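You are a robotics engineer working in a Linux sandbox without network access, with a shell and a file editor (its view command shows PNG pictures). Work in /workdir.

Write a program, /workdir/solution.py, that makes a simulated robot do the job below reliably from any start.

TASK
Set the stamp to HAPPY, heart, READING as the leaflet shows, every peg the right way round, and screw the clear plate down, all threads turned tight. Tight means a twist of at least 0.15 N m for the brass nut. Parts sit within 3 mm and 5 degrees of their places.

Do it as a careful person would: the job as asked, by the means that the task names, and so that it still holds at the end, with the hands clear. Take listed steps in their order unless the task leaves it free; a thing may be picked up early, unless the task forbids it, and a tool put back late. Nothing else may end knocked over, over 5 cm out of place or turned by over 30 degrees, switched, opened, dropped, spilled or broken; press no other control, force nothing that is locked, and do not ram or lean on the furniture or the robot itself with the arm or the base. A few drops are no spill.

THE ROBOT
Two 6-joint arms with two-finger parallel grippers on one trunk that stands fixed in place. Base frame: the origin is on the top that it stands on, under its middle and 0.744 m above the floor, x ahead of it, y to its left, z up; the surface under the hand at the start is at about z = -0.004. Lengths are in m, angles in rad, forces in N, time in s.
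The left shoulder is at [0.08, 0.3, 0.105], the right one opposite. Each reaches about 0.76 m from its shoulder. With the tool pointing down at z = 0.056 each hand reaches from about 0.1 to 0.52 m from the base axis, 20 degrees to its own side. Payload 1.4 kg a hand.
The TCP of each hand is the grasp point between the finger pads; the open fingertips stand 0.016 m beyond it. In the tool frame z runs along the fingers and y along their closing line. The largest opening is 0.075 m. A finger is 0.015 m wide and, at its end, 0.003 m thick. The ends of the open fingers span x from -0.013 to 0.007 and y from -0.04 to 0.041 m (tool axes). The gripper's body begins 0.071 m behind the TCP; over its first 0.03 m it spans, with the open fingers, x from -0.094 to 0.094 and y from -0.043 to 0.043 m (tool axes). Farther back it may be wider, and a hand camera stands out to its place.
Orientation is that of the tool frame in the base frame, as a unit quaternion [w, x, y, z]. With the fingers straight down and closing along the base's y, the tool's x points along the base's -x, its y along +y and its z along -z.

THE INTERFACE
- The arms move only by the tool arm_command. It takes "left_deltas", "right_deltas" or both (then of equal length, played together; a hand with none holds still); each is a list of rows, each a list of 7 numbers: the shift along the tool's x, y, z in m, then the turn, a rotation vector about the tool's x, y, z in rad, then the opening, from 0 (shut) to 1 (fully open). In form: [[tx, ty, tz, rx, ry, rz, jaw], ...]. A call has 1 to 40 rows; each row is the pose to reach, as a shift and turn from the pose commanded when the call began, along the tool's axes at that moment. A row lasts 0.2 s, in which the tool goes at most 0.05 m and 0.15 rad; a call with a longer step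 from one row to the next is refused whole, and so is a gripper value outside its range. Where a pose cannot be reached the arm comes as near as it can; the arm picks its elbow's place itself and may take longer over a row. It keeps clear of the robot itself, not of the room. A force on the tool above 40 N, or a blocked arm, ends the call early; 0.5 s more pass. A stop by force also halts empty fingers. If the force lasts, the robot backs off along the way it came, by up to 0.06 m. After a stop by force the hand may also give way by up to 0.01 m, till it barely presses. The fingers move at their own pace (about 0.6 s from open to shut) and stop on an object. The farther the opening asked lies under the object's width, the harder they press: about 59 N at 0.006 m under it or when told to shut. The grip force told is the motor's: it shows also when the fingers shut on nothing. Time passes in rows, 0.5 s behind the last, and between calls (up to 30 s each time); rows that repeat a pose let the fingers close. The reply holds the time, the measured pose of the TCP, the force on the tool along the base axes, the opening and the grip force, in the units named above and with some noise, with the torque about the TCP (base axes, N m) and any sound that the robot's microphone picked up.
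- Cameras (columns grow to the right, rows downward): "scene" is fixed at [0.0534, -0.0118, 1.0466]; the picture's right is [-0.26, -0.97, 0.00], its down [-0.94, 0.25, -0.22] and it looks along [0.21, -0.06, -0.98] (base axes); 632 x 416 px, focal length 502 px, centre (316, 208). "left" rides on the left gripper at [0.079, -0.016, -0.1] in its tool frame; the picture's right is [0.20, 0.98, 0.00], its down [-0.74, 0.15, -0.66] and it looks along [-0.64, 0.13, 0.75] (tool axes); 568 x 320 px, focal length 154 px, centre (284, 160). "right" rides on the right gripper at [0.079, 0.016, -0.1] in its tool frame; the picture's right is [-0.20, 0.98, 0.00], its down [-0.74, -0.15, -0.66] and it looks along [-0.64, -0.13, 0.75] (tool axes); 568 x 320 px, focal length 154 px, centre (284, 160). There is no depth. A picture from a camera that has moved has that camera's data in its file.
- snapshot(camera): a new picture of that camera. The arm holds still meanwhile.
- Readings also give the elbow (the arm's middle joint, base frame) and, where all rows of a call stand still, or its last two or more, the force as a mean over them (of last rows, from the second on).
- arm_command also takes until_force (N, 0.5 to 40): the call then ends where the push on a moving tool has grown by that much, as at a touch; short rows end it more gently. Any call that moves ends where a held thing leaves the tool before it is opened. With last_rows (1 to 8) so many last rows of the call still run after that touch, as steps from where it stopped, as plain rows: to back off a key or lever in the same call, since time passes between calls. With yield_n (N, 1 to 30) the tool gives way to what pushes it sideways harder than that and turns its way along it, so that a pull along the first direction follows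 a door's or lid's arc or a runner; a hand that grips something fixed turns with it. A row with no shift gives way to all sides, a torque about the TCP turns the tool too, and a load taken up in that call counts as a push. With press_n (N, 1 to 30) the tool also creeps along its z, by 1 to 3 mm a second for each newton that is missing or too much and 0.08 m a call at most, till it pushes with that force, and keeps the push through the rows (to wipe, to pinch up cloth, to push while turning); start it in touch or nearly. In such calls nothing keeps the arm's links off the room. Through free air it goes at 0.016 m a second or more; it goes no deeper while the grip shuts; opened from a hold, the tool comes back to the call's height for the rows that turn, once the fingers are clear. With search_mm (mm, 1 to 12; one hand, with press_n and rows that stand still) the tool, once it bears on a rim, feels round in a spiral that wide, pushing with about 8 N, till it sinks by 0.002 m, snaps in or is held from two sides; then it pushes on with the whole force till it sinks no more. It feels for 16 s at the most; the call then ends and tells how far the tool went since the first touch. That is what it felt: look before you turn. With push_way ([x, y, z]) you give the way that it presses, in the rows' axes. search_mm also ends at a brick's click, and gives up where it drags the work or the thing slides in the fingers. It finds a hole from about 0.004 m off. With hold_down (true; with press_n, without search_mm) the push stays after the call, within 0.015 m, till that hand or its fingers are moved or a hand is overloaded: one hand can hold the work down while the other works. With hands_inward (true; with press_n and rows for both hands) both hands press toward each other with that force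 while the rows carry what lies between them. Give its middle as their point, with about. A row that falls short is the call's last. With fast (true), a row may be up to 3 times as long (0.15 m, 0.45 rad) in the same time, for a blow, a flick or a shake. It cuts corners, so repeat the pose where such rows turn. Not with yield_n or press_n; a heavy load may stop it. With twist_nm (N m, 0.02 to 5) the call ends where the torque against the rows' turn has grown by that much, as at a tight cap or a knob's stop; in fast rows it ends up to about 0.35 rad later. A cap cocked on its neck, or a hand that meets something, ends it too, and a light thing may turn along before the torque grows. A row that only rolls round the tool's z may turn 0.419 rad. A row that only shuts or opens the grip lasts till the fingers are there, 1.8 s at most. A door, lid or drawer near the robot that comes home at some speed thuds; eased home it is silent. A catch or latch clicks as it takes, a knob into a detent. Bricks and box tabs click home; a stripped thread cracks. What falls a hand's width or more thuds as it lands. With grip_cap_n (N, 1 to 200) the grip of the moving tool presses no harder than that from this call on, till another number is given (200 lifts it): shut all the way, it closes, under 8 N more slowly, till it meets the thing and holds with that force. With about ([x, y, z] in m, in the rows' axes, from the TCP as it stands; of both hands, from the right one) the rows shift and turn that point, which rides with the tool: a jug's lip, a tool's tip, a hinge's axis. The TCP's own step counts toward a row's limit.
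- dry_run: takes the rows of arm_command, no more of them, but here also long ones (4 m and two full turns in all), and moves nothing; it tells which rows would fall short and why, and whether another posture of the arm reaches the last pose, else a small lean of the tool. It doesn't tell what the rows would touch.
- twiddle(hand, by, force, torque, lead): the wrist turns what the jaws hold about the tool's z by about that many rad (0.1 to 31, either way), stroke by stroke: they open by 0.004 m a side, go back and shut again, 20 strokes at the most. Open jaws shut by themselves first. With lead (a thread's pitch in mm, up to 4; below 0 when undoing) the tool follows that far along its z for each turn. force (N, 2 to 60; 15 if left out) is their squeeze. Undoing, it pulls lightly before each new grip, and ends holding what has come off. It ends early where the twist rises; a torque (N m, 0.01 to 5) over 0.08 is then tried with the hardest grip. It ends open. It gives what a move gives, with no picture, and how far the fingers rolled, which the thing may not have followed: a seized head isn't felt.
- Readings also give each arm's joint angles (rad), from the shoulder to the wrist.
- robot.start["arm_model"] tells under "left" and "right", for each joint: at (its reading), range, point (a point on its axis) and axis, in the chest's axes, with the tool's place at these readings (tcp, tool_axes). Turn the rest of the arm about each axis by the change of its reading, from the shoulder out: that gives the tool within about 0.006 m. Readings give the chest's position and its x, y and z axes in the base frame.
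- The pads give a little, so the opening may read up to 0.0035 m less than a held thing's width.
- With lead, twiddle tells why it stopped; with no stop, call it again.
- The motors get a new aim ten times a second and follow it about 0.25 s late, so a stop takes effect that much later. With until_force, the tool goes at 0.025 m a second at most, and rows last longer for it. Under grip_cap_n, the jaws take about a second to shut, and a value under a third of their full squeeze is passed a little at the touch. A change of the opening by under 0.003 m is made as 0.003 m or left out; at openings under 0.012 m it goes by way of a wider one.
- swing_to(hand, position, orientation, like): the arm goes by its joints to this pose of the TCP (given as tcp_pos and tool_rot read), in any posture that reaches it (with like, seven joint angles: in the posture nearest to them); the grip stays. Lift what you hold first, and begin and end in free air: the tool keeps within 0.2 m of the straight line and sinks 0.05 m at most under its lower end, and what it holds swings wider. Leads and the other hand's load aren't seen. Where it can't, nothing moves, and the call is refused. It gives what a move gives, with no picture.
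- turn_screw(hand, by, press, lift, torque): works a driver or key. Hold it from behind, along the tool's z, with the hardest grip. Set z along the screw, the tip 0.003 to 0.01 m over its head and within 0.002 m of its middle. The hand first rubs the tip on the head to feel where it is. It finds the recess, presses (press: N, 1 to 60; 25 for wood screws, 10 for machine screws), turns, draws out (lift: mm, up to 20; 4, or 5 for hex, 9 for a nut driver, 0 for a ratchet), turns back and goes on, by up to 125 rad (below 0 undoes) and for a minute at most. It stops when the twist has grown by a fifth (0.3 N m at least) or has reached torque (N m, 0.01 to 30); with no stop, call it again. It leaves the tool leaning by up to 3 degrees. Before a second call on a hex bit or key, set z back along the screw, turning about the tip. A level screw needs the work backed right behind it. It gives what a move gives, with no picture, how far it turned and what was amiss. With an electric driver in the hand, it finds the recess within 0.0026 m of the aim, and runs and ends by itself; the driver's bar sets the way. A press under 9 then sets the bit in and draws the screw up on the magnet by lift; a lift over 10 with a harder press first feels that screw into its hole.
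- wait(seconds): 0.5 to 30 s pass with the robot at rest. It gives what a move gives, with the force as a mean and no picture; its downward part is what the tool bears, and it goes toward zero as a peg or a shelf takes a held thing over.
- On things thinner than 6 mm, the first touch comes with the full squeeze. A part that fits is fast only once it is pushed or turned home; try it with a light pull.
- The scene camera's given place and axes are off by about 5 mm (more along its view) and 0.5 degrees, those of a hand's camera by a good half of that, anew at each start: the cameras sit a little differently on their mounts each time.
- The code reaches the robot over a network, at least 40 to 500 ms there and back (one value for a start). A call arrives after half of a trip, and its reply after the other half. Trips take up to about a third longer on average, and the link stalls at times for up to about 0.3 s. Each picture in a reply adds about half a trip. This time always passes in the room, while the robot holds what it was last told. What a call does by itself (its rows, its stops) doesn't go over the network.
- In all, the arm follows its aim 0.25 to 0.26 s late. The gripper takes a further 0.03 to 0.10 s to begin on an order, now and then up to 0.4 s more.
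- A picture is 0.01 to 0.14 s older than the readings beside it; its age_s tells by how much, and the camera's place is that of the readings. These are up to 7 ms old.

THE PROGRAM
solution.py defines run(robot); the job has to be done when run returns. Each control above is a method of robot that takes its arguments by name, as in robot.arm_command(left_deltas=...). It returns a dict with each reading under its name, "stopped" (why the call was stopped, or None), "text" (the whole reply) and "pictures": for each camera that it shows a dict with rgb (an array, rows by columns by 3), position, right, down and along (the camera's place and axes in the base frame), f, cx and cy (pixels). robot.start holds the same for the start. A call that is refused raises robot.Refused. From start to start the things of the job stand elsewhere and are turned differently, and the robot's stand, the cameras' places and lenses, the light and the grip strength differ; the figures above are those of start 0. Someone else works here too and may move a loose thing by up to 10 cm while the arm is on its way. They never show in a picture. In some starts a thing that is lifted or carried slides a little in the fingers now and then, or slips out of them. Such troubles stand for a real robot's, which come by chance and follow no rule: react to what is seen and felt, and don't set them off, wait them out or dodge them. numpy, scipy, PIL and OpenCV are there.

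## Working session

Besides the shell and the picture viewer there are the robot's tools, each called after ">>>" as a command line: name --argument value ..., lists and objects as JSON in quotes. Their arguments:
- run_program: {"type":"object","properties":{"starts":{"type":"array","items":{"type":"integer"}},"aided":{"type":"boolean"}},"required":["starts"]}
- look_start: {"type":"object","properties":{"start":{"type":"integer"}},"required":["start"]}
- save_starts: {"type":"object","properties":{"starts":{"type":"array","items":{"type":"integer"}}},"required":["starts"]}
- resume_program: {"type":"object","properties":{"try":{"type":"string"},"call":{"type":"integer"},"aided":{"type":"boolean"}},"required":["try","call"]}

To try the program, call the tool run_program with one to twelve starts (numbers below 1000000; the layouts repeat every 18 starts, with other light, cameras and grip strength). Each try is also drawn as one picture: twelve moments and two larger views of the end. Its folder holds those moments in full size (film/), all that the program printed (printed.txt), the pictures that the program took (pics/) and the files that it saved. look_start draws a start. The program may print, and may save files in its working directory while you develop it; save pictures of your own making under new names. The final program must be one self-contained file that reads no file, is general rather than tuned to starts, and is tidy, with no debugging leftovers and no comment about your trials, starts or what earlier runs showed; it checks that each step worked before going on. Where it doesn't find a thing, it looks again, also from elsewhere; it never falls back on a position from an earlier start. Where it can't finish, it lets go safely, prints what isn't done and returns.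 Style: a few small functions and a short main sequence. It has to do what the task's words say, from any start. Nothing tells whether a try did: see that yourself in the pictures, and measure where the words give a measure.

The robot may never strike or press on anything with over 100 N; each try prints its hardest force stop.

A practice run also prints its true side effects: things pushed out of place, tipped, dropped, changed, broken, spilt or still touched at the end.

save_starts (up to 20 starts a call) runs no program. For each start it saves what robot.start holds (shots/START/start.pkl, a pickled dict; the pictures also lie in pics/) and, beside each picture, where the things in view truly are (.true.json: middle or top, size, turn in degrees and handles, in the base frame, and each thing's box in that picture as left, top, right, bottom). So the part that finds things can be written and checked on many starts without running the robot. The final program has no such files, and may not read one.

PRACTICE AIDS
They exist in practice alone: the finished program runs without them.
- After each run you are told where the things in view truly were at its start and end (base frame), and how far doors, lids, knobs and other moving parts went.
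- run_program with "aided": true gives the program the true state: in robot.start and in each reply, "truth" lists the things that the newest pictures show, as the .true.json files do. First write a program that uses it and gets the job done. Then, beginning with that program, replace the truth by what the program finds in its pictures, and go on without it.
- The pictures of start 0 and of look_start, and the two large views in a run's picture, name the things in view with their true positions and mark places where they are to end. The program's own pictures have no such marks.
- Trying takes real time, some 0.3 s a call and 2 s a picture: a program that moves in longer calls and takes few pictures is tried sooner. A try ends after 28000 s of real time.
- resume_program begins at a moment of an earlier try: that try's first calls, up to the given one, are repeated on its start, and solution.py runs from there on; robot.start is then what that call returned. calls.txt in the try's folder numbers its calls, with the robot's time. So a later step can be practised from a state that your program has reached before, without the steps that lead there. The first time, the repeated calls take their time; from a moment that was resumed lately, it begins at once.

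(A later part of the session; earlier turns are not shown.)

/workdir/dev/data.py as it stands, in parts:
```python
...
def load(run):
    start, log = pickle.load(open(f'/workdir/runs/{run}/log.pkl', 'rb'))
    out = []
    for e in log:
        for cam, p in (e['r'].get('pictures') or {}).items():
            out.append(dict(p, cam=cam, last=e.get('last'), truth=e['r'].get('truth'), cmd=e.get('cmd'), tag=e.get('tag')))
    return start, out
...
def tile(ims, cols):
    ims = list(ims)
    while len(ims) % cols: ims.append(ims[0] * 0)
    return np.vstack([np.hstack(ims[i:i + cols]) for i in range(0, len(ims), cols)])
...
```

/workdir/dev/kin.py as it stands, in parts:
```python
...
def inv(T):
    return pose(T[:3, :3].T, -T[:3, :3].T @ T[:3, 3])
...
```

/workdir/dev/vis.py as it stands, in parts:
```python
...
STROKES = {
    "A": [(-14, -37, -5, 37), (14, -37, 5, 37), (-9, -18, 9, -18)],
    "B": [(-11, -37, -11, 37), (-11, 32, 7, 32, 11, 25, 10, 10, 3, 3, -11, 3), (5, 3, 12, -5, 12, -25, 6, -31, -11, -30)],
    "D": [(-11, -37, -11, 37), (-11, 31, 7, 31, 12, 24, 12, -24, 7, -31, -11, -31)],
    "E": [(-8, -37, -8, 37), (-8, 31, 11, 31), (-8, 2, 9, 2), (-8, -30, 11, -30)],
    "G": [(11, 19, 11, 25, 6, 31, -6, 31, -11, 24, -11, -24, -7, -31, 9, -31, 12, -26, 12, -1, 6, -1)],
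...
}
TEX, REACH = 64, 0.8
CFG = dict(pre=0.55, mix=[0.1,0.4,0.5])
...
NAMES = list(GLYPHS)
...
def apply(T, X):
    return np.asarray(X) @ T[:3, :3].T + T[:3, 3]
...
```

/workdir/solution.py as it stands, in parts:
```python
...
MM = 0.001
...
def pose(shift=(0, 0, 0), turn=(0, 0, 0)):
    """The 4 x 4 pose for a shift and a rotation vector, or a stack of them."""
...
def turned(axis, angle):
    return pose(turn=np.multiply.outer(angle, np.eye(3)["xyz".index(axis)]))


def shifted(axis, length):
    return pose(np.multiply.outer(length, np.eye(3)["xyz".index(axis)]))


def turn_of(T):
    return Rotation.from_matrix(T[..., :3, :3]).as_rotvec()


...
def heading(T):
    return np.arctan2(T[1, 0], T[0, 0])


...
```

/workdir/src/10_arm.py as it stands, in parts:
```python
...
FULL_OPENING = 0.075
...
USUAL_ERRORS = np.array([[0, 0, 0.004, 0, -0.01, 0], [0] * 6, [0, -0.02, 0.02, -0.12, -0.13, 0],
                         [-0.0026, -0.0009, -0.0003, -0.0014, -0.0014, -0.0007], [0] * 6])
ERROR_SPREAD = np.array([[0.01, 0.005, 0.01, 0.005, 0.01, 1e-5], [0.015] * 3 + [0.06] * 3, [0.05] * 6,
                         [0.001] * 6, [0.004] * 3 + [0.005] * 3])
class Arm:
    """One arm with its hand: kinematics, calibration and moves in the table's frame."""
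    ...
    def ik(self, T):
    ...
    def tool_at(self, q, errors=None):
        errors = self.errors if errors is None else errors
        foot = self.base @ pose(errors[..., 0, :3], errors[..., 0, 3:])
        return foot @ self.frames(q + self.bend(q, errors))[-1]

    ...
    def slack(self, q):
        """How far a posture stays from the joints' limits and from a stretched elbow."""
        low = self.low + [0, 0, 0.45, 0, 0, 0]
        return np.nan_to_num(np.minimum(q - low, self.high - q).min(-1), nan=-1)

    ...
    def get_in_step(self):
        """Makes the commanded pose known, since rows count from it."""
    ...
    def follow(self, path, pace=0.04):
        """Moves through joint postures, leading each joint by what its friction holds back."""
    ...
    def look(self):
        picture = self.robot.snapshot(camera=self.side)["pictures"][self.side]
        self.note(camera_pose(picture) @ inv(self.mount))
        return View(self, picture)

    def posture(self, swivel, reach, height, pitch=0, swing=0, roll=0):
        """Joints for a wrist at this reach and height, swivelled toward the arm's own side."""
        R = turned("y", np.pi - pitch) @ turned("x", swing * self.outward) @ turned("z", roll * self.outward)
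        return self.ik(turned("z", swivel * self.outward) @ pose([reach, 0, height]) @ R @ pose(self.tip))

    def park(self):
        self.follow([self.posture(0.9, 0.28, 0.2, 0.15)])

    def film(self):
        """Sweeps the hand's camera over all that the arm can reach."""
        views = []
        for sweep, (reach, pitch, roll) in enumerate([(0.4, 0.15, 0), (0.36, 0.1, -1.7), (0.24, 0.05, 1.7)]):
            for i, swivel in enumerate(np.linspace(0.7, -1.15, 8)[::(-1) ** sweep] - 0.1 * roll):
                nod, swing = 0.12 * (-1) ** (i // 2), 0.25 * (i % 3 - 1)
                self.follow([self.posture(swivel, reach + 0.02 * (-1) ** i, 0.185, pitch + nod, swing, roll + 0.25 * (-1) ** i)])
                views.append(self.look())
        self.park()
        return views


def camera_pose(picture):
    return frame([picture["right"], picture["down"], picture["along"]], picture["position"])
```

View /workdir/v/b.png

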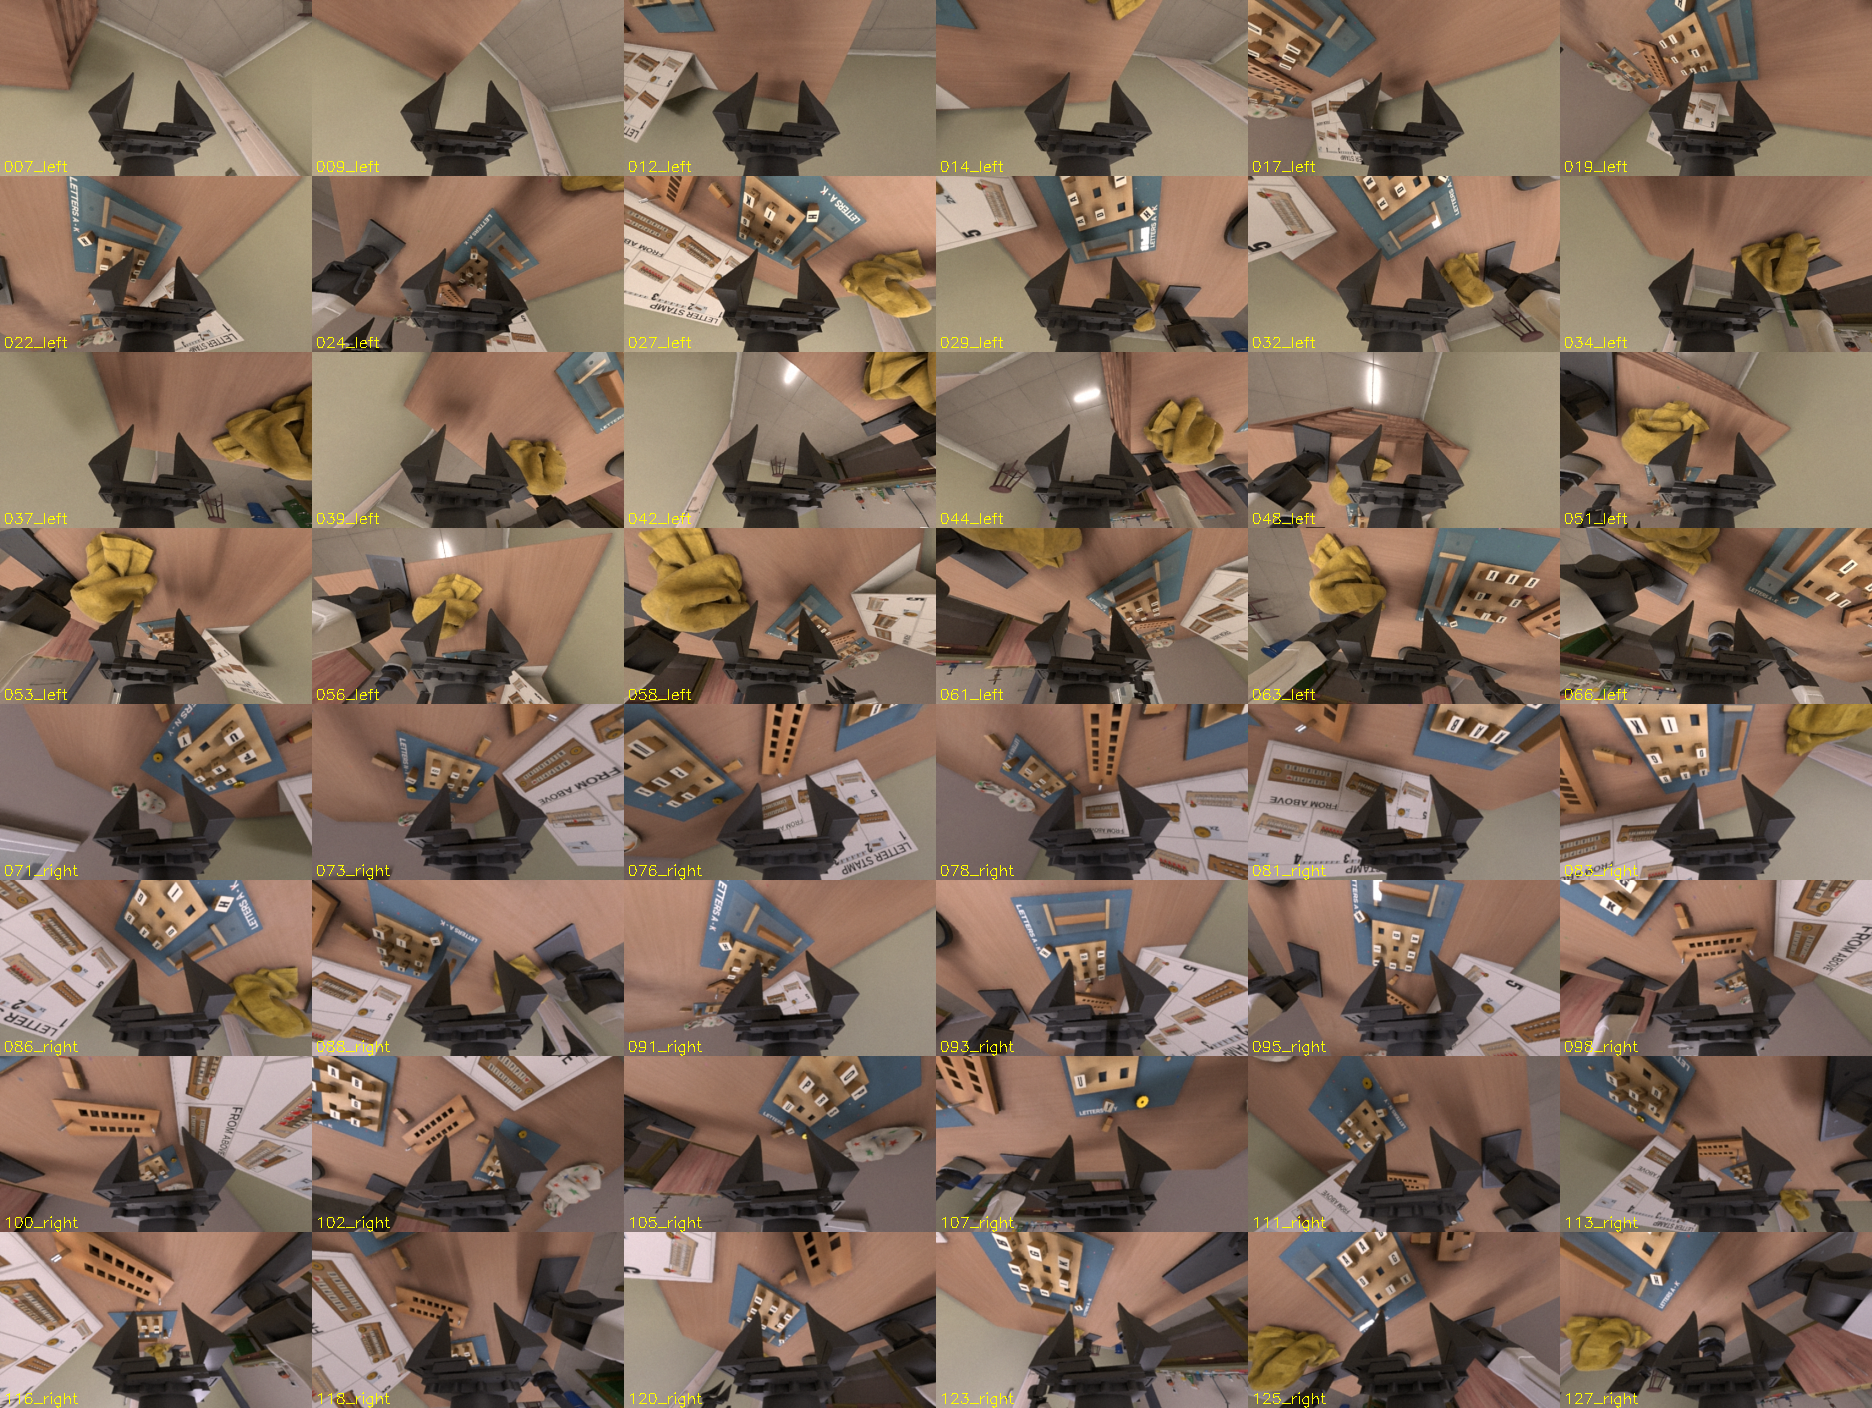

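```bash
cd /workdir && python3 - <<'EOF'
s=open('src/10_arm.py').read()
a=s.index("    def posture("); b=s.index("def camera_pose")
s=s[:a]+'''    def posture(self, swivel, reach, height, pitch=0, swing=0, roll=0):
        """Joints for a wrist at this reach and height, swivelled toward the arm's own side."""
        wrist = turned("z", swivel * self.outward) @ shifted("x", reach) @ shifted("z", height)
        return self.ik(wrist @ turned("y", np.pi - pitch) @ turned("x", swing) @ turned("z", roll) @ pose(self.tip))

    @cached_property
    def parked(self):
        return self.posture(0.9, 0.28, 0.2, 0.15)

    @cached_property
    def lookouts(self):
        """Varied postures that keep the hand well above the table and off the camera's pole."""
        spans = [(-1.35, 0.9), (0.18, 0.44), (0.14, 0.2), (-0.15, 0.5), (-0.5, 0.5), (-1.9, 1.9)]
        q = self.posture(*np.random.default_rng(0).uniform(*np.transpose(spans), (3000, 6)).T)
        q = q[self.slack(q) > 0.06]
        x, y, z = apply(self.tool_at(q), np.vstack(hand_parts(FULL_OPENING))).T
        return q[((z > 0.105) & (x < 0.42 + 0.4 * z) & (np.hypot(x, y) > 0.08) & (x > 0)).all(0)]

    def views_of(self, targets, count):
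        """The lookouts that together see these points best from all sides, in a short order."""
        cameras = self.tool_at(self.lookouts) @ self.mount
        x, y, z = np.moveaxis(apply(inv(cameras), targets), -1, 0)
        ray = cameras[:, None, :3, 3] - targets
        worth = (abs(x) < 1.6 * z) * (y > -0.9 * z) * (y < -0.3 * z) * ray[..., 2] / norm(ray, axis=-1) ** 4
        side = np.arctan2(ray[..., 1], ray[..., 0]) // (np.pi / 2) % 4
        worth = worth[..., None] * (0.05 + (side[..., None] == np.arange(4)))
        chosen = []
        for _ in range(count):
            gain = np.log(20 + worth[chosen].sum(0) + worth).sum((1, 2))
            gain[chosen] = 0
            chosen.append(gain.argmax())
        tour = [self.q]
        while chosen:
            chosen.sort(key=lambda i: -norm((self.lookouts[i] - tour[-1]) * [2, 1, 1, 1, 1, 1]))
            tour.append(self.lookouts[chosen.pop()])
        return tour[1:]


'''+s[b:]
open('src/10_arm.py','w').write(s)
v=open('dev/vis.py').read()
strokes=v[v.index("STROKES"):v.index("TEX, REACH")]
open('src/25_labels.py','w').write('''# ---------------------------------------------------------------- reading the pegs' labels

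'''+strokes+'''NAMES = [*STROKES, "heart"]
SAME_UPSIDE_DOWN = ("H", "I", "N", "O", "S")
TEXEL = 0.025
TEXEL_AT = (np.arange(64) - 31.5) * TEXEL
TEXEL_TO_LABEL = np.array([[TEXEL, 0, TEXEL_AT[0]], [0, TEXEL, TEXEL_AT[0]], [0, 0, 1]])
QUARTER_TURN = np.array([[0, -1, 0], [1, 0, 0], [0, 0, 1]])


def glyph(name):
    """The ink of a label, on a sheet 1.6 labels wide."""
    sheet, unit = np.zeros((512, 512), np.float32), 8 / TEXEL
    if name == "heart":
        t = np.linspace(0, 2 * np.pi, 60)
        line = np.c_[16 * np.sin(t) ** 3, np.cos(np.outer(t, range(5))) @ [2.25, 13, -5, -2, -1]]
        cv2.fillPoly(sheet, [np.int32(256 + 0.0238 * unit * line)], 1)
    else:
        lines = [np.int32(256 + 0.01 * unit * np.reshape(stroke, (-1, 2))) for stroke in STROKES[name]]
        cv2.polylines(sheet, lines, False, 1, int(0.13 * unit))
        sheet[abs(np.arange(512) - 255.5) > 0.372 * unit] = 0
    return cv2.resize(sheet, (64, 64), interpolation=cv2.INTER_AREA)


def label_surround():
    x, y = np.meshgrid(TEXEL_AT, TEXEL_AT)
    side = np.round(np.arctan2(y, x + 1e-6) / (np.pi / 2)) % 4
    return np.float32(np.dstack([(np.maximum(abs(x), abs(y)) > 0.5) & (side == k) for k in range(4)]))


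GLYPHS = {name: glyph(name) for name in NAMES}
GLYPHS["any"] = np.mean([np.rot90(GLYPHS[name], k) for name in NAMES for k in (0, 2)], 0)
TURNED_GLYPHS = [np.dstack([np.rot90(GLYPHS[name], -k) for k in range(4)]) for name in NAMES]
SURROUND = label_surround()


def mapped(H, points):
    spots = np.asarray(points) @ H[:, :2].T + H[:, 2]
    return spots[..., :2] / np.maximum(spots[..., 2:], 1e-3)


def drawn(sheet, H, box):
    """The pixels of a box of the picture, as they look when a sheet is mapped into it."""
    left, top, width, height = box
    M = np.array([[3, 0, 1 - 3 * left], [0, 3, 1 - 3 * top], [0, 0, 1]]) @ H @ TEXEL_TO_LABEL
    fine = cv2.warpPerspective(sheet, M, (3 * width, 3 * height), borderMode=cv2.BORDER_REPLICATE)
    return cv2.GaussianBlur(fine, (0, 0), 2)[1::3, 1::3].reshape(height * width, -1)


def ridge(A, b, weight, stiffness):
    return solve((A.T * weight) @ A + np.diag(stiffness), (A.T * weight) @ b)


def align_label(view, H, name, rounds=4):
    """Fits a label's map into the picture and tells how badly the glyph misses."""
    for left_to_go in range(rounds, -1, -1):
        corners = mapped(H, SQUARE)
        x0, y0 = np.maximum(corners.min(0) - 3, 0).astype(int)
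        x1, y1 = np.minimum(corners.max(0) + 5, view.size).astype(int)
        if not (6 < x1 - x0 < 90 and 6 < y1 - y0 < 90):
            return None
        box, seen = (x0, y0, x1 - x0, y1 - y0), view.white[y0:y1, x0:x1].ravel()
        surround = drawn(SURROUND, H, box)
        face = 1 - surround.sum(1)
        parts = np.c_[face, drawn(GLYPHS[name], H, box), surround]
        near = cv2.dilate(face.reshape(y1 - y0, -1), np.ones((3, 3))) > 0.3
        weight = (near & view.clear[y0:y1, x0:x1]).ravel() * (0.3 + 0.7 * face)
        plain = (parts @ ridge(parts, seen, weight, [1e-3] * 6)).reshape(near.shape)
        parts = np.c_[parts, (plain - cv2.GaussianBlur(plain, (0, 0), 1.2)).ravel()]
        shade = ridge(parts, seen, weight, [1e-3] * 6 + [300])
        model = parts @ shade
        if left_to_go:
            gy, gx = np.reshape(np.gradient(model.reshape(near.shape)), (2, -1))
            middle = corners.mean(0)
            x, y = np.reshape(np.meshgrid(np.arange(x0, x1), np.arange(y0, y1)), (2, -1)) - middle[:, None]
            weight = weight / (1 + ((seen - model) / (0.25 * abs(shade[0]) + 1)) ** 2)
            slopes = np.c_[gx * x, gx * y, gx, gy * x, gy * y, gy]
            step = 0.85 * ridge(slopes, model - seen, weight, [2e3, 2e3, 30] * 2).reshape(2, 3)
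            step[:, 2] -= step[:, :2] @ middle
            H = H + np.vstack([step, [0, 0, 0]]) @ H
    inner = (face > 0.9) & (weight > 0)
    if inner.sum() < 20 or not 0 < shade[0] < -4 * shade[1] or np.sort(shade[2:6])[2] > 0.9 * shade[0]:
        return None
    miss = np.std((seen - model)[inner]) / (np.std(model[inner]) + 1)
    plausible = miss < 0.4 and -shade[1] > 0.5 * shade[0] and np.sort(shade[2:6])[2] < 0.8 * shade[0]
    return SimpleNamespace(view=view, H=H, name=name, miss=miss, box=box, inner=inner, area=face.sum(),
                           good=plausible and face.sum() > 80, ink=model - seen - parts[:, 1] * shade[1])


def read_label(view, H, guess="any"):
    """The glyph that fits best where a label is thought to be, or None."""
    fit = align_label(view, H, guess, 3)
    if not fit:
        return None
    inks = np.hstack([drawn(sheets, fit.H, fit.box) for sheets in TURNED_GLYPHS])[fit.inner]
    inks -= inks.mean(0)
    ranked = [(NAMES[i // 4], i % 4) for i in np.argsort(-fit.ink[fit.inner] @ inks / (norm(inks, axis=0) + 1e-6))]
    ranked = [(name, k) for name, k in ranked if k < 2 or name not in SAME_UPSIDE_DOWN]
    fits = [align_label(view, fit.H @ np.linalg.matrix_power(QUARTER_TURN, k), name) for name, k in ranked[:4]]
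    best = min(filter(None, fits), key=lambda fit: fit.miss, default=None)
    return best if best and best.good else None


@lru_cache
def label_patterns(cell):
    patterns = []
    for name, step in ("any", 15), ("I", 15), ("heart", 30):
        for angle in np.radians(np.arange(12) * step):
            H = np.array([[17 * MM / cell, 0, 8], [0, 17 * MM / cell, 8], [0, 0, 1]]) @ turned("z", angle)[:3, :3]
            sheet = 1 - 0.6 * SURROUND.sum(2) - 0.85 * GLYPHS[name]
            patterns.append((name, angle, drawn(sheet, H, (0, 0, 17, 17)).reshape(17, 17)))
    return patterns


def upright_labels(view, cell=1.4 * MM):
    """Reads all labels that face up in a picture."""
    corner = pose([*view.T[:2, 3] - 186 * cell, LABEL_LEVEL])
    flat = view.from_above(view.white, corner, cell, 372)
    patterns = label_patterns(cell)
    match = np.array([cv2.matchTemplate(flat, pattern, cv2.TM_CCOEFF_NORMED) for *_, pattern in patterns])
    fits = []
    for y, x in peaks(match.max(0), 0.5, 9):
        name, angle, _ = patterns[match[:, y, x].argmax()]
        T = corner @ pose([(x + 8) * cell, (y + 8) * cell, 0], [0, 0, angle])
        fits.append(read_label(view, view.plane(T, 17 * MM), name))
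    return list(filter(None, fits))


def peaks(score, least, apart):
    return np.argwhere((score > least) & (score == cv2.dilate(score, np.ones((apart, apart)))))


''')
EOF
cat > src/05_shapes.py <<'EOF'
# ---------------------------------------------------------------- shapes, in mm at their usual size

SQUARE = np.array([[-0.5, -0.5], [0.5, -0.5], [0.5, 0.5], [-0.5, 0.5]])
CUBE = np.array(list(product((-1, 1), repeat=3)))
HEAD, PEG_LENGTH, LABEL_LEVEL = 18 * MM, 43.3 * MM, 47 * MM
ROWS = (["H", "A", "P", "P", "Y", "heart"], list("READING"))
SOCKETS = [(name, (i - (len(row) - 1) / 2) * 20.6, y) for row, y in zip(ROWS, (18.5, -18.5)) for i, name in enumerate(row)]
STUDS = (-88, 88)


def line(a, b, count):
    """Sample points along an edge, each with the edge's direction."""
    along = np.subtract(b, a)
    share = (np.arange(count)[:, None] + 0.8) / (count + 0.6)
    return np.c_[(a + share * along) * MM, [along / norm(along)] * count]


def rectangle(x, y, z, length, width, count):
    corners = np.c_[SQUARE * [length, width] + [x, y], [z] * 4]
    return [line(a, b, count) for a, b in zip(corners, np.roll(corners, 1, 0))]


def prism(top, bottom, length, width, count):
    """The upright and the lower edges of a block."""
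    posts = [line([*corner, top], [*corner, bottom], 5) for corner in SQUARE * [length, width]]
    return posts + rectangle(0, 0, bottom, length, width, count)


def circle(x, z, radius, count):
    t = np.arange(count) * 2 * np.pi / count
    return [np.c_[np.c_[x + radius * np.cos(t), radius * np.sin(t), z + 0 * t] * MM, -np.sin(t), np.cos(t), 0 * t]]


class Shape:
    """Edges to see and blocks (x, top, length, width, height) to avoid, from the middle of the top."""

    def __init__(self, name, edges, blocks):
        self.name, self.edges = name, np.vstack(edges)
        x, top, *sides = np.transpose(blocks) * MM
        self.halves = np.transpose(sides) / 2
        self.middles = np.c_[x, 0 * x, top - self.halves[:, 2]]


PEG = Shape("peg", rectangle(0, 0, 0, 18, 18, 4) + prism(0, -22.5, 18, 18, 4) + prism(-22.5, -41.2, 14.2, 14.2, 3),
            [(0, 0, 18, 18, 22.5), (0, -22.5, 14.2, 14.2, 20.8)])
HOLDER = Shape("holder", sum((rectangle(x, y, 0, 15, 15, 2) for _, x, y in SOCKETS), rectangle(0, 0, 0, 212, 78.2, 20)),
               [(0, 0, 212, 78.2, 22.4)] + [(x, 43.6, 6.5, 6.5, 43.6) for x in STUDS])
RACK = Shape("rack", rectangle(0, 0, 0, 128.3, 138.3, 16), [(0, 0, 128.3, 138.3, 11)])
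MAT = Shape("mat", rectangle(0, 0, 0, 260, 240, 24), [(0, 0, 260, 240, 5.8)])
PLATE = Shape("plate", rectangle(0, 0, 0, 102, 13.5, 10) + prism(0, -22.6, 102, 13.5, 10),
              [(0, 0, 102, 13.5, 22.6), (0, -22.6, 208, 57.6, 8.4)])
NUT = Shape("nut", circle(0, 0, 12.7, 24) + circle(0, 0, 3.3, 8), [(0, 0, 22, 22, 9.5), (0, -9.5, 10, 10, 4.9)])


def hand_parts(opening):
    """The corners of the hand's convex parts in the tool's frame: two fingers, the body, the camera."""
    finger = np.array([(x, y, z) for z, xs, thick in ((16, (-4, 4), 2), (-58, (-50, 15), 28))
                       for x in xs for y in (0, thick)]) * MM + [0, opening / 2, 0]
    body = (CUBE * [55, 48, 40] + [-40, 0, -98]) * MM
    return [finger, finger * [1, -1, 1], body, (CUBE * [22, 38, 22] + [85, 0, -112]) * MM]


class Thing:
    """A shape somewhere on the table or in a hand."""

    def __init__(self, shape, T, size=1.0, name=None):
        self.shape, self.T, self.size, self.name = shape, T, size, name or shape.name
        self.expect(T, [0.01, 0.01, 0.01, 0.02, 0.02, 0.3])

    def expect(self, T, give, axes=np.eye(4), growth=1e-6):
        """Sets where a fit expects the thing, and how far it may shift and turn along these axes."""
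        self.prior = SimpleNamespace(T=T, give=np.r_[give, growth], axes=axes[:3, :3], size=self.size)

    def place(self, points):
        return apply(self.T, self.size * np.asarray(points))

    @property
    def middle(self):
        return self.place(self.shape.middles[0])


def blocks_of(things):
    """The maps into the things' blocks, and the blocks' half sides."""
    return (inv(np.vstack([thing.T @ pose(thing.size * thing.shape.middles) for thing in things])),
            np.vstack([thing.size * thing.shape.halves for thing in things]))


EOF
cat > src/20_view.py <<'EOF'
# ---------------------------------------------------------------- pictures

class View:
    """A picture from a hand's camera, placed by the arm's calibration."""

    def __init__(self, arm, picture):
        self.arm, self.motors, self.way, self.opening = arm, arm.motors, arm.way, arm.width
        self.rgb = picture["rgb"]
        self.size = np.array(self.rgb.shape[1::-1])
        self.K = np.array([[picture["f"], 0, picture["cx"] - 0.5], [0, picture["f"], picture["cy"] - 0.5], [0, 0, 1]])
        self.slop = np.zeros(6)
        self.place()

    def place(self):
        """Finds the camera's pose, and how it changes with each of the arm's errors."""
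        errors = self.arm.errors + 1e-5 * np.eye(31, 30, -1).reshape(-1, 5, 6)
        tools = self.arm.tool_at(self.motors + errors[:, 3] * self.way, errors)
        cameras = tools @ self.arm.mount @ pose(errors[:, 4, :3], errors[:, 4, 3:])
        self.slopes = np.c_[cameras[1:, :3, 3] - cameras[0, :3, 3], turn_of(cameras[1:] @ inv(cameras[0]))].T / 1e-5
        self.T = nudged(cameras[0], self.slop)
        self.tool = self.T @ inv(cameras[0]) @ tools[0]
        self.__dict__.pop("clear", None)

    def project(self, points):
        spots = apply(inv(self.T), points) @ self.K.T
        return spots[..., :2] / np.maximum(spots[..., 2:], 1e-3)

    def hit(self, pixels, level):
        """Where the rays through these pixels meet a level."""
        rays = np.c_[pixels, np.ones(len(pixels))] @ (self.T[:3, :3] @ inv(self.K)).T
        return self.T[:3, 3] + rays * (level - self.T[2, 3]) / np.minimum(rays[:, 2:], -0.05)

    def plane(self, T, unit):
        """The map from a plane, counted in this unit, into the picture."""
        return (self.K @ (inv(self.T) @ T)[:3])[:, [0, 1, 3]] * [unit, unit, 1]

    def from_above(self, image, corner, cell, count):
        return sample(image, mapped(self.plane(corner, cell), np.mgrid[:count, :count].T))

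    def soft(self):
        return cv2.GaussianBlur(np.float32(self.rgb), (0, 0), 0.55)

    @cached_property
    def white(self):
        return self.soft() @ np.float32([0.1, 0.4, 0.5])

    @cached_property
    def labels(self):
        return upright_labels(self)

    @cached_property
    def clear(self):
        """The pixels that the hand itself doesn't cover."""
        clear = np.pad(np.ones(self.size[::-1] - 4, np.uint8), 2)
        for part in hand_parts(self.opening)[:3]:
            cv2.fillConvexPoly(clear, cv2.convexHull(np.int32(self.project(apply(self.tool, part)).round())), 0)
        return cv2.erode(clear, np.ones((3, 3))) > 0

    def sees(self, points, things):
        """Which points are in the picture, hidden neither by the hand nor by these things."""
        into, half = blocks_of(things)
        start, half = apply(into, points), half[:, None] - 0.4 * MM
        ray = apply(into, self.T[None, :3, 3]) - start + 1e-12
        enter, leave = np.sort([(-half - start) / ray, (half - start) / ray], 0)
        hidden = (np.maximum(enter.max(-1), 0) < leave.min(-1)).any(0)
        return ~hidden & (sample(np.uint8(self.clear), self.project(points)[None])[0] > 0)


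def sample(image, pixels, how=cv2.INTER_LINEAR):
    return cv2.remap(image, np.float32(np.clip(pixels, -9, 9999)), None, how, borderMode=cv2.BORDER_REPLICATE)


def nudged(T, step, axes=np.eye(3)):
    """A pose shifted, and turned about its own origin, along the given axes."""
    return pose(T[:3, 3] + step[..., :3] @ axes.T, step[..., 3:6] @ axes.T) @ pose(-T[:3, 3]) @ T


EOF
cat > src/30_fit.py <<'EOF'
# ---------------------------------------------------------------- fitting shapes to pictures

def label_sight(peg, fit):
    """The corners of a read label, as points of the peg tied to pixels."""
    points = np.c_[SQUARE * HEAD, [0] * 4]
    turns = [np.roll(mapped(fit.H, SQUARE), k, 0) for k in range(4)]
    pixels = min(turns, key=lambda corners: norm(corners - fit.view.project(peg.place(points))))
    return fit.view, peg, np.repeat(points, 2, 0), np.repeat(pixels, 2, 0), np.tile(np.eye(2), (4, 1)) / 0.35


def edge_sight(view, thing, others, reach):
    """Points on a thing's edges, each tied to the picture's nearest edge within so many pixels."""
    edges = thing.shape.edges[view.sees(thing.place(thing.shape.edges[:, :3]), [thing, *others])]
    if not len(edges):
        return None
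    pixels = view.project(thing.place(edges[:, :3]))
    along = view.project(thing.place(edges[:, :3] + 1e-4 * edges[:, 3:])) - pixels
    along /= norm(along, axis=1, keepdims=True) + 1e-12
    across, steps, soft = along[:, ::-1] * [1, -1], np.arange(-reach - 1.5, reach + 1.6, 0.5), view.soft()
    comb = pixels[:, None] + steps[:, None] * across[:, None]
    profile = sum(sample(soft, comb + k * along[:, None], cv2.INTER_CUBIC) for k in (-1, 0, 1)) / 3
    rise = norm(profile[:, 2:] - profile[:, :-2], axis=2)
    crest = (rise[:, 1:-1] >= rise[:, 2:]) & (rise[:, 1:-1] > rise[:, :-2])
    best = np.argmax(crest * np.sqrt(rise[:, 1:-1]) * np.exp(-0.5 * (steps[2:-2] / reach) ** 2), 1)
    before, top, after = (rise[np.arange(len(edges)), best + k] for k in range(3))
    offset = steps[best + 2] + 0.25 * np.clip((before - after) / np.minimum(before - 2 * top + after, -1e-6), -1, 1)
    trust = crest.any(1) * top ** 2 / (top ** 2 + 100) / 0.4
    return view, thing, edges[:, :3], pixels + offset[:, None] * across, across * trust[:, None]


def misses(view, thing, points, pixels, across):
    return ((view.project(thing.place(points)) - pixels) * across).sum(1)


def sight_slopes(view, thing, points, pixels, across):
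    """How a sight's misses change with the thing's pose and size, and with the camera's pose."""
    X = thing.place(points)
    seen = apply(inv(view.T), X)
    pull = np.c_[across, -(across * seen[:, :2]).sum(1) / seen[:, 2]] * view.K[0, 0] / seen[:, 2:] @ view.T[:3, :3].T
    arm, axes = X - thing.T[:3, 3], thing.prior.axes
    return (np.c_[pull @ axes, np.cross(arm, pull) @ axes, (arm * pull).sum(1)],
            -np.c_[pull, np.cross(X - view.T[:3, 3], pull)])


def strain(node):
    """How far an unknown stands from what is expected of it, and how far it may."""
    if isinstance(node, Arm):
        return (node.errors - USUAL_ERRORS).ravel(), ERROR_SPREAD.ravel()
    if isinstance(node, View):
        return node.slop, [0.3 * MM] * 3 + [0.001] * 3
    prior = node.prior
    shift, turn = node.T[:3, 3] - prior.T[:3, 3], turn_of(node.T @ inv(prior.T))
    return np.r_[shift @ prior.axes, turn @ prior.axes, np.log(node.size / prior.size)], prior.give


def adjust(sights, tolerances=(2, 1.5, 1.5), calibrate=False):
    """Moves the things, and if asked corrects the arms, until they agree with the sights."""
    sights = list(filter(None, sights))
    involved = [(thing, view, view.arm) if calibrate else (thing,) for view, thing, *_ in sights]
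    nodes = list(dict.fromkeys(node for group in involved for node in group))
    counts = [len(strain(node)[0]) for node in nodes]
    slots = dict(zip(nodes, np.split(np.arange(sum(counts)), np.cumsum(counts, dtype=int))))
    for tolerance in tolerances if sights else ():
        off, give = (np.concatenate(part) for part in zip(*map(strain, nodes)))
        A, b = np.diag(give ** -2), off / give ** 2
        for sight, group in zip(sights, involved):
            miss, (J, camera) = misses(*sight), sight_slopes(*sight)
            J = np.c_[J, camera, camera @ sight[0].slopes] if calibrate else J
            weighted, slot = J.T / (1 + (miss / tolerance) ** 2), np.concatenate([slots[node] for node in group])
            A[np.ix_(slot, slot)] += weighted @ J
            b[slot] += weighted @ miss
        steps = -solve(A, b)
        for node in sorted(nodes, key=lambda node: not isinstance(node, Arm)):
            step = steps[slots[node]]
            if isinstance(node, Arm):
                node.errors += step.reshape(5, 6)
            elif isinstance(node, View):
                node.slop += step
                node.place()
            else:
                node.T, node.size = nudged(node.T, step, node.prior.axes), node.size * np.exp(step[6])


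def label_pose(fit, level=LABEL_LEVEL):
    corners = fit.view.hit(mapped(fit.H, SQUARE), level)
    return pose(corners.mean(0), [0, 0, np.angle((corners[:, :2] @ [1, 1j]) @ (SQUARE @ [1, -1j]))])


def pegs_from(fits, spread):
    """Gathers label readings into pegs; the readings of one peg vote on its name and heading."""
    pegs, sights = [], []
    spots = np.reshape([label_pose(fit)[:3, 3] for fit in fits], (-1, 3))
    names, votes = np.array([fit.name for fit in fits]), np.array([min(fit.area, 300) / fit.miss ** 2 for fit in fits])
    facing = np.exp([1j * heading(label_pose(fit)) * (1 + (fit.name in SAME_UPSIDE_DOWN)) for fit in fits])
    apart = norm(spots - spots[:, None], axis=2)
    alike = (apart < spread) & (names == names[:, None]) & (abs(facing - facing[:, None]) < 0.8)
    while votes.any():
        best = np.argmax((alike @ votes + 0.01 * votes) * (votes > 0))
        group = np.flatnonzero(alike[best] & (votes > 0))
        votes[alike[best] | (apart[best] < 13 * MM)] = 0
        if len(group) > 1:
            pegs.append(Thing(PEG, label_pose(fits[best]), name=fits[best].name))
            sights += [label_sight(pegs[-1], fits[i]) for i in group]
    return pegs, sights


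EOF
cat > dev/x1.py <<'EOF'
def grid(xs, ys, z): return np.array(list(product(xs, ys, [z])))
def film(arm, targets, count):
    views=[]
    for q in arm.views_of(targets,count):
        arm.follow([q]); views.append(arm.look())
    arm.follow([arm.parked])
    return views
def work_area(views):
    fits=[f for v in views for f in v.labels]
    left,right=(np.median([label_pose(f)[:3,3] for f in fits if (f.name<"L")==first],0) for first in (True,False))
    x,y,_=left-right
    return pose((left+right)/2*[1,1,0],[0,0,np.arctan2(-x,y)]),np.hypot(x,y)/2
def survey(robot):
    arms=[Arm(robot,s) for s in ("left","right")]
    for a in arms: a.get_in_step(); a.follow([a.parked])
    views=[v for a in arms for v in film(a,grid(np.linspace(.2,.45,6),np.linspace(-.65,.65,27),LABEL_LEVEL),7)]
    A,half=work_area(views)
    T=apply(A,grid(np.linspace(-.19,.19,8),np.linspace(-half-.17,half+.17,16),0.025))
    views+=[v for a in arms for v in film(a,T,20)]
    return arms,views
def run(robot): survey(robot)
EOF
cat > dev/mk.sh <<'EOF'
#!/bin/bash
# mk.sh [extra files] : build solution.py with the dev hook
cd /workdir; cat src/*.py "$@" dev/hook.py > solution.py; python3 -m py_compile solution.py
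EOF
chmod +x dev/mk.sh; dev/mk.sh dev/x1.py
cat > dev/t0.py <<'EOF'
import pickle,types,time
exec(open('solution.py').read())
r=types.SimpleNamespace(start=pickle.load(open('shots/0/start.pkl','rb')))
a=Arm(r,'left'); t=time.time(); print(len(a.lookouts))
Q=a.views_of(grid(np.linspace(.1,.5,8),np.linspace(-.4,.4,16),.025),20); print(time.time()-t)
for q0,q in zip([a.q]+Q,Q): print(q.round(2),a.tool_at(q)[:3,3],apply(a.tool_at(np.linspace(q0,q,10)),np.vstack(hand_parts(.075)))[...,2].min().round(3))
v=View(a,r.start['pictures']['left']); print([(f.name,round(f.miss,2)) for f in v.labels])
EOF
export OMP_NUM_THREADS=1 OPENBLAS_NUM_THREADS=1; python3 dev/t0.py
```

```text
845
0.09731221199035645
[ 0.05  0.13  1.46  1.61 -0.17 -1.29] [0.3435 0.3004 0.1258] 0.106
[-0.05 -0.38  1.92  1.39 -0.47 -1.26] [0.2739 0.3268 0.1249] 0.106
[-0.43  0.16  1.39  1.56 -0.14 -1.75] [0.3526 0.1439 0.132 ] 0.106
[-1.11  0.38  1.1   1.54 -0.18 -1.42] [ 0.2208 -0.0576  0.1329] 0.113
[-1.15  0.18  1.42  1.05 -0.16 -1.76] [ 0.2276 -0.1112  0.1506] 0.11
[-1.07 -0.22  1.77  1.7  -0.18 -1.06] [0.1341 0.1472 0.133 ] 0.109
[-1.06  0.02  1.61  1.04 -0.2  -0.68] [ 0.2413 -0.0097  0.1299] 0.106
[-0.8   0.2   1.35  1.22 -0.3  -0.41] [0.3442 0.0532 0.1406] 0.108
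[-0.76  0.47  1.02  1.15 -0.14 -0.54] [ 0.4056 -0.0253  0.1348] 0.114
[-1.27  0.47  1.    1.24 -0.35 -0.3 ] [ 0.236  -0.1192  0.1387] 0.114
[-1.03  0.36  1.19  1.47 -0.36  0.62] [0.3162 0.0348 0.1405] 0.106
[-1.07  0.5   0.91  1.59  0.27  1.46] [ 0.262  -0.0737  0.1374] 0.111
[-1.3   0.4   1.11  1.36  0.08  1.74] [ 0.2084 -0.1223  0.1366] 0.11
[-1.31  0.28  1.27  1.2   0.4   1.63] [ 0.1498 -0.1311  0.1407] 0.108
[-0.47  0.1   1.5   1.42  0.34  1.22] [0.3343 0.1424 0.1232] 0.106
[-0.25  0.19  1.47  1.55 -0.24  1.61] [0.3806 0.3036 0.1245] 0.099
[ 0.18 -0.26  1.77  1.6   0.48  1.48] [0.2713 0.3002 0.1393] 0.106
[ 0.5  -0.21  1.8   1.63  0.28  0.08] [0.2185 0.3381 0.1338] 0.106
[-0.43 -0.4   1.88  1.49  0.12  0.04] [0.2033 0.2147 0.1331] 0.107
[ 0.44  0.13  1.58  1.57  0.43 -1.74] [0.3639 0.3247 0.1331] 0.11
[('P', np.float64(0.1)), ('A', np.float64(0.14))]
```

>>> run_program --starts '[0,6,7,8]'

```text
start 0: the program ran to its end; ended at 186 s after 118 calls; force stops 0; side effects: none; picture: runs/006_start0/film.png
truly, at the start (base frame, m): stamp holder middle [0.287, -0.06, 0.029], turned 13.0 degrees; letter a peg middle [0.314, 0.251, 0.024], turned -86.0 degrees; letter a peg middle [0.295, 0.087, 0.005], turned -176.0 degrees; letter d peg middle [0.269, 0.248, 0.024], turned -86.0 degrees; letter e peg middle [0.257, 0.045, 0.005], turned -117.0 degrees; letter g peg middle [0.274, 0.165, 0.024], turned -86.0 degrees; letter h peg middle [0.156, 0.23, 0.024], turned -80.0 degrees; letter i peg middle [0.191, 0.277, 0.024], turned 23.0 degrees; letter n peg middle [0.388, -0.192, 0.024], turned -81.0 degrees; letter p peg middle [0.456, -0.317, 0.024], turned -155.0 degrees; letter p peg middle [0.34, -0.166, 0.024], turned -76.0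 degrees; letter r peg middle [0.35, -0.24, 0.024], turned -81.0 degrees; letter y peg middle [0.26, -0.265, 0.024], turned 176.0 degrees; heart peg middle [0.312, -0.288, 0.024], turned -81.0 degrees; press plate middle [0.268, 0.332, 0.03], turned 4.0 degrees; brass nut middle [0.469, -0.199, 0.009], turned 0.0 degrees
truly, at the end (base frame, m): stamp holder middle [0.287, -0.06, 0.029], turned 13.0 degrees; letter a peg middle [0.314, 0.251, 0.024], turned -86.0 degrees; letter a peg middle [0.295, 0.087, 0.005], turned -176.0 degrees; letter d peg middle [0.269, 0.248, 0.024], turned -86.0 degrees; letter e peg middle [0.257, 0.045, 0.005], turned -117.0 degrees; letter g peg middle [0.274, 0.165, 0.024], turned -86.0 degrees; letter h peg middle [0.156, 0.23, 0.024], turned -80.0 degrees; letter i peg middle [0.191, 0.277, 0.024], turned 23.0 degrees; letter n peg middle [0.388, -0.192, 0.024], turned -81.0 degrees; letter p peg middle [0.456, -0.317, 0.024], turned -155.0 degrees; letter p peg middle [0.34, -0.166, 0.024], turned -76.0 degrees; letter r peg middle [0.35, -0.24, 0.024], turned -81.0 degrees; letter y peg middle [0.26, -0.265, 0.024], turned 176.0 degrees; heart peg middle [0.312, -0.288, 0.024], turned -81.0 degrees; press plate middle [0.268, 0.332, 0.03], turned 4.0 degrees; brass nut middle [0.469, -0.199, 0.009], turned 0.0 degrees

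start 6: the program ran to its end; ended at 182 s after 121 calls; force stops 0; side effects: none; picture: runs/006_start6/film.png
truly, at the start (base frame, m): stamp holder middle [0.394, -0.293, 0.026], turned 160.0 degrees; letter a peg middle [0.368, -0.035, 0.02], turned -79.0 degrees; letter a peg middle [0.376, -0.075, 0.02], turned -79.0 degrees; letter d peg middle [0.324, -0.044, 0.02], turned -79.0 degrees; letter e peg middle [0.36, -0.194, 0.002], turned 72.0 degrees; letter g peg middle [0.34, -0.124, 0.02], turned -79.0 degrees; letter h peg middle [0.236, -0.037, 0.02], turned 48.0 degrees; letter i peg middle [0.289, -0.093, 0.02], turned -79.0 degrees; letter n peg middle [0.447, -0.427, 0.002], turned 103.0 degrees; letter p peg middle [0.486, -0.571, 0.02], turned -75.0 degrees; letter p peg middle [0.422, -0.503, 0.02], turned -75.0 degrees; letter r peg middle [0.432, -0.543, 0.02], turned -75.0 degrees; letter y peg middle [0.344, -0.572, 0.02], turned -99.0 degrees; heart peg middle [0.289, -0.587, 0.002], turned 172.0 degrees; press plate middle [0.313, 0.038, 0.027], turned 11.0 degrees; brass nut middle [0.538, -0.515, 0.006], turned -122.0 degrees
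truly, at the end (base frame, m): stamp holder middle [0.394, -0.293, 0.026], turned 160.0 degrees; letter a peg middle [0.368, -0.035, 0.02], turned -79.0 degrees; letter a peg middle [0.376, -0.075, 0.02], turned -79.0 degrees; letter d peg middle [0.324, -0.044, 0.02], turned -79.0 degrees; letter e peg middle [0.36, -0.194, 0.002], turned 72.0 degrees; letter g peg middle [0.34, -0.124, 0.02], turned -79.0 degrees; letter h peg middle [0.236, -0.037, 0.02], turned 48.0 degrees; letter i peg middle [0.289, -0.093, 0.02], turned -79.0 degrees; letter n peg middle [0.447, -0.427, 0.002], turned 103.0 degrees; letter p peg middle [0.486, -0.571, 0.02], turned -75.0 degrees; letter p peg middle [0.422, -0.503, 0.02], turned -75.0 degrees; letter r peg middle [0.432, -0.543, 0.02], turned -75.0 degrees; letter y peg middle [0.344, -0.572, 0.02], turned -99.0 degrees; heart peg middle [0.289, -0.587, 0.002], turned 172.0 degrees; press plate middle [0.313, 0.038, 0.027], turned 11.0 degrees; brass nut middle [0.538, -0.515, 0.006], turned -122.0 degrees

start 7: the program ran to its end; ended at 195 s after 119 calls; force stops 0; side effects: none; picture: runs/006_start7/film.png
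truly, at the start (base frame, m): stamp holder middle [0.341, -0.043, 0.024], turned 12.0 degrees; letter a peg middle [0.321, 0.231, 0.019], turned -84.0 degrees; letter a peg middle [0.325, 0.193, 0.019], turned -84.0 degrees; letter d peg middle [0.279, 0.226, 0.019], turned -84.0 degrees; letter e peg middle [0.332, 0.075, 0.001], turned -81.0 degrees; letter g peg middle [0.287, 0.149, 0.019], turned -84.0 degrees; letter h peg middle [0.127, 0.186, 0.001], turned 177.0 degrees; letter i peg middle [0.267, 0.102, 0.013], turned -65.0 degrees; letter n peg middle [0.417, -0.152, 0.001], turned -108.0 degrees; letter p peg middle [0.449, -0.278, 0.019], turned 63.0 degrees; letter p peg middle [0.341, -0.236, 0.019], turned -80.0 degrees; letter r peg middle [0.321, -0.176, 0.013], turned -125.0 degrees; letter y peg middle [0.252, -0.165, 0.013], turned 110.0 degrees; heart peg middle [0.27, -0.316, 0.019], turned -26.0 degrees; press plate middle [0.275, 0.305, 0.024], turned 6.0 degrees; brass nut middle [0.25, -0.415, 0.002], turned -164.0 degrees
truly, at the end (base frame, m): stamp holder middle [0.341, -0.043, 0.024], turned 12.0 degrees; letter a peg middle [0.321, 0.231, 0.019], turned -84.0 degrees; letter a peg middle [0.325, 0.193, 0.019], turned -84.0 degrees; letter d peg middle [0.279, 0.226, 0.019], turned -84.0 degrees; letter e peg middle [0.332, 0.075, 0.001], turned -81.0 degrees; letter g peg middle [0.287, 0.149, 0.019], turned -84.0 degrees; letter h peg middle [0.127, 0.186, 0.001], turned 177.0 degrees; letter i peg middle [0.267, 0.102, 0.013], turned -65.0 degrees; letter n peg middle [0.417, -0.152, 0.001], turned -108.0 degrees; letter p peg middle [0.449, -0.278, 0.019], turned 63.0 degrees; letter p peg middle [0.341, -0.236, 0.019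], turned -80.0 degrees; letter r peg middle [0.321, -0.176, 0.013], turned -125.0 degrees; letter y peg middle [0.252, -0.165, 0.013], turned 110.0 degrees; heart peg middle [0.27, -0.316, 0.019], turned -26.0 degrees; press plate middle [0.275, 0.305, 0.024], turned 6.0 degrees; brass nut middle [0.25, -0.415, 0.002], turned -164.0 degrees

start 8: the program ran to its end; ended at 175 s after 121 calls; force stops 0; side effects: none; picture: runs/006_start8/film.png
truly, at the start (base frame, m): stamp holder middle [0.386, 0.05, 0.024], turned -177.0 degrees; letter a peg middle [0.45, 0.249, 0.019], turned -107.0 degrees; letter a peg middle [0.438, 0.21, 0.019], turned -107.0 degrees; letter d peg middle [0.407, 0.262, 0.019], turned -107.0 degrees; letter e peg middle [0.396, 0.223, 0.019], turned -107.0 degrees; letter g peg middle [0.396, 0.118, 0.0], turned 71.0 degrees; letter h peg middle [0.291, 0.291, 0.019], turned -54.0 degrees; letter i peg middle [0.292, 0.247, 0.019], turned -114.0 degrees; letter n peg middle [0.394, -0.189, 0.019], turned -145.0 degrees; letter p peg middle [0.331, -0.281, 0.019], turned -107.0 degrees; letter p peg middle [0.312, -0.191, 0.019], turned -107.0 degrees; letter r peg middle [0.3, -0.23, 0.019], turned -107.0 degrees; letter y peg middle [0.212, -0.072, 0.013], turned 75.0 degrees; heart peg middle [0.215, -0.204, 0.019], turned 118.0 degrees; press plate middle [0.492, 0.35, 0.024], turned -39.0 degrees; brass nut middle [0.327, -0.341, 0.005], turned -10.0 degrees
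truly, at the end (base frame, m): stamp holder middle [0.386, 0.05, 0.024], turned -177.0 degrees; letter a peg middle [0.45, 0.249, 0.019], turned -107.0 degrees; letter a peg middle [0.438, 0.21, 0.019], turned -107.0 degrees; letter d peg middle [0.407, 0.262, 0.019], turned -107.0 degrees; letter e peg middle [0.396, 0.223, 0.019], turned -107.0 degrees; letter g peg middle [0.396, 0.118, 0.0], turned 71.0 degrees; letter h peg middle [0.291, 0.291, 0.019], turned -54.0 degrees; letter i peg middle [0.292, 0.247, 0.019], turned -114.0 degrees; letter n peg middle [0.394, -0.189, 0.019], turned -145.0 degrees; letter p peg middle [0.312, -0.191, 0.019], turned -107.0 degrees; letter r peg middle [0.3, -0.23, 0.019], turned -107.0 degrees; letter y peg middle [0.212, -0.072, 0.013], turned 75.0 degrees; heart peg middle [0.215, -0.204, 0.019], turned 118.0 degrees; press plate middle [0.492, 0.35, 0.024], turned -39.0 degrees; brass nut middle [0.327, -0.341, 0.005], turned -10.0 degrees; brass nut middle [0.385, -0.334, 0.005], turned 7.0 degrees
```

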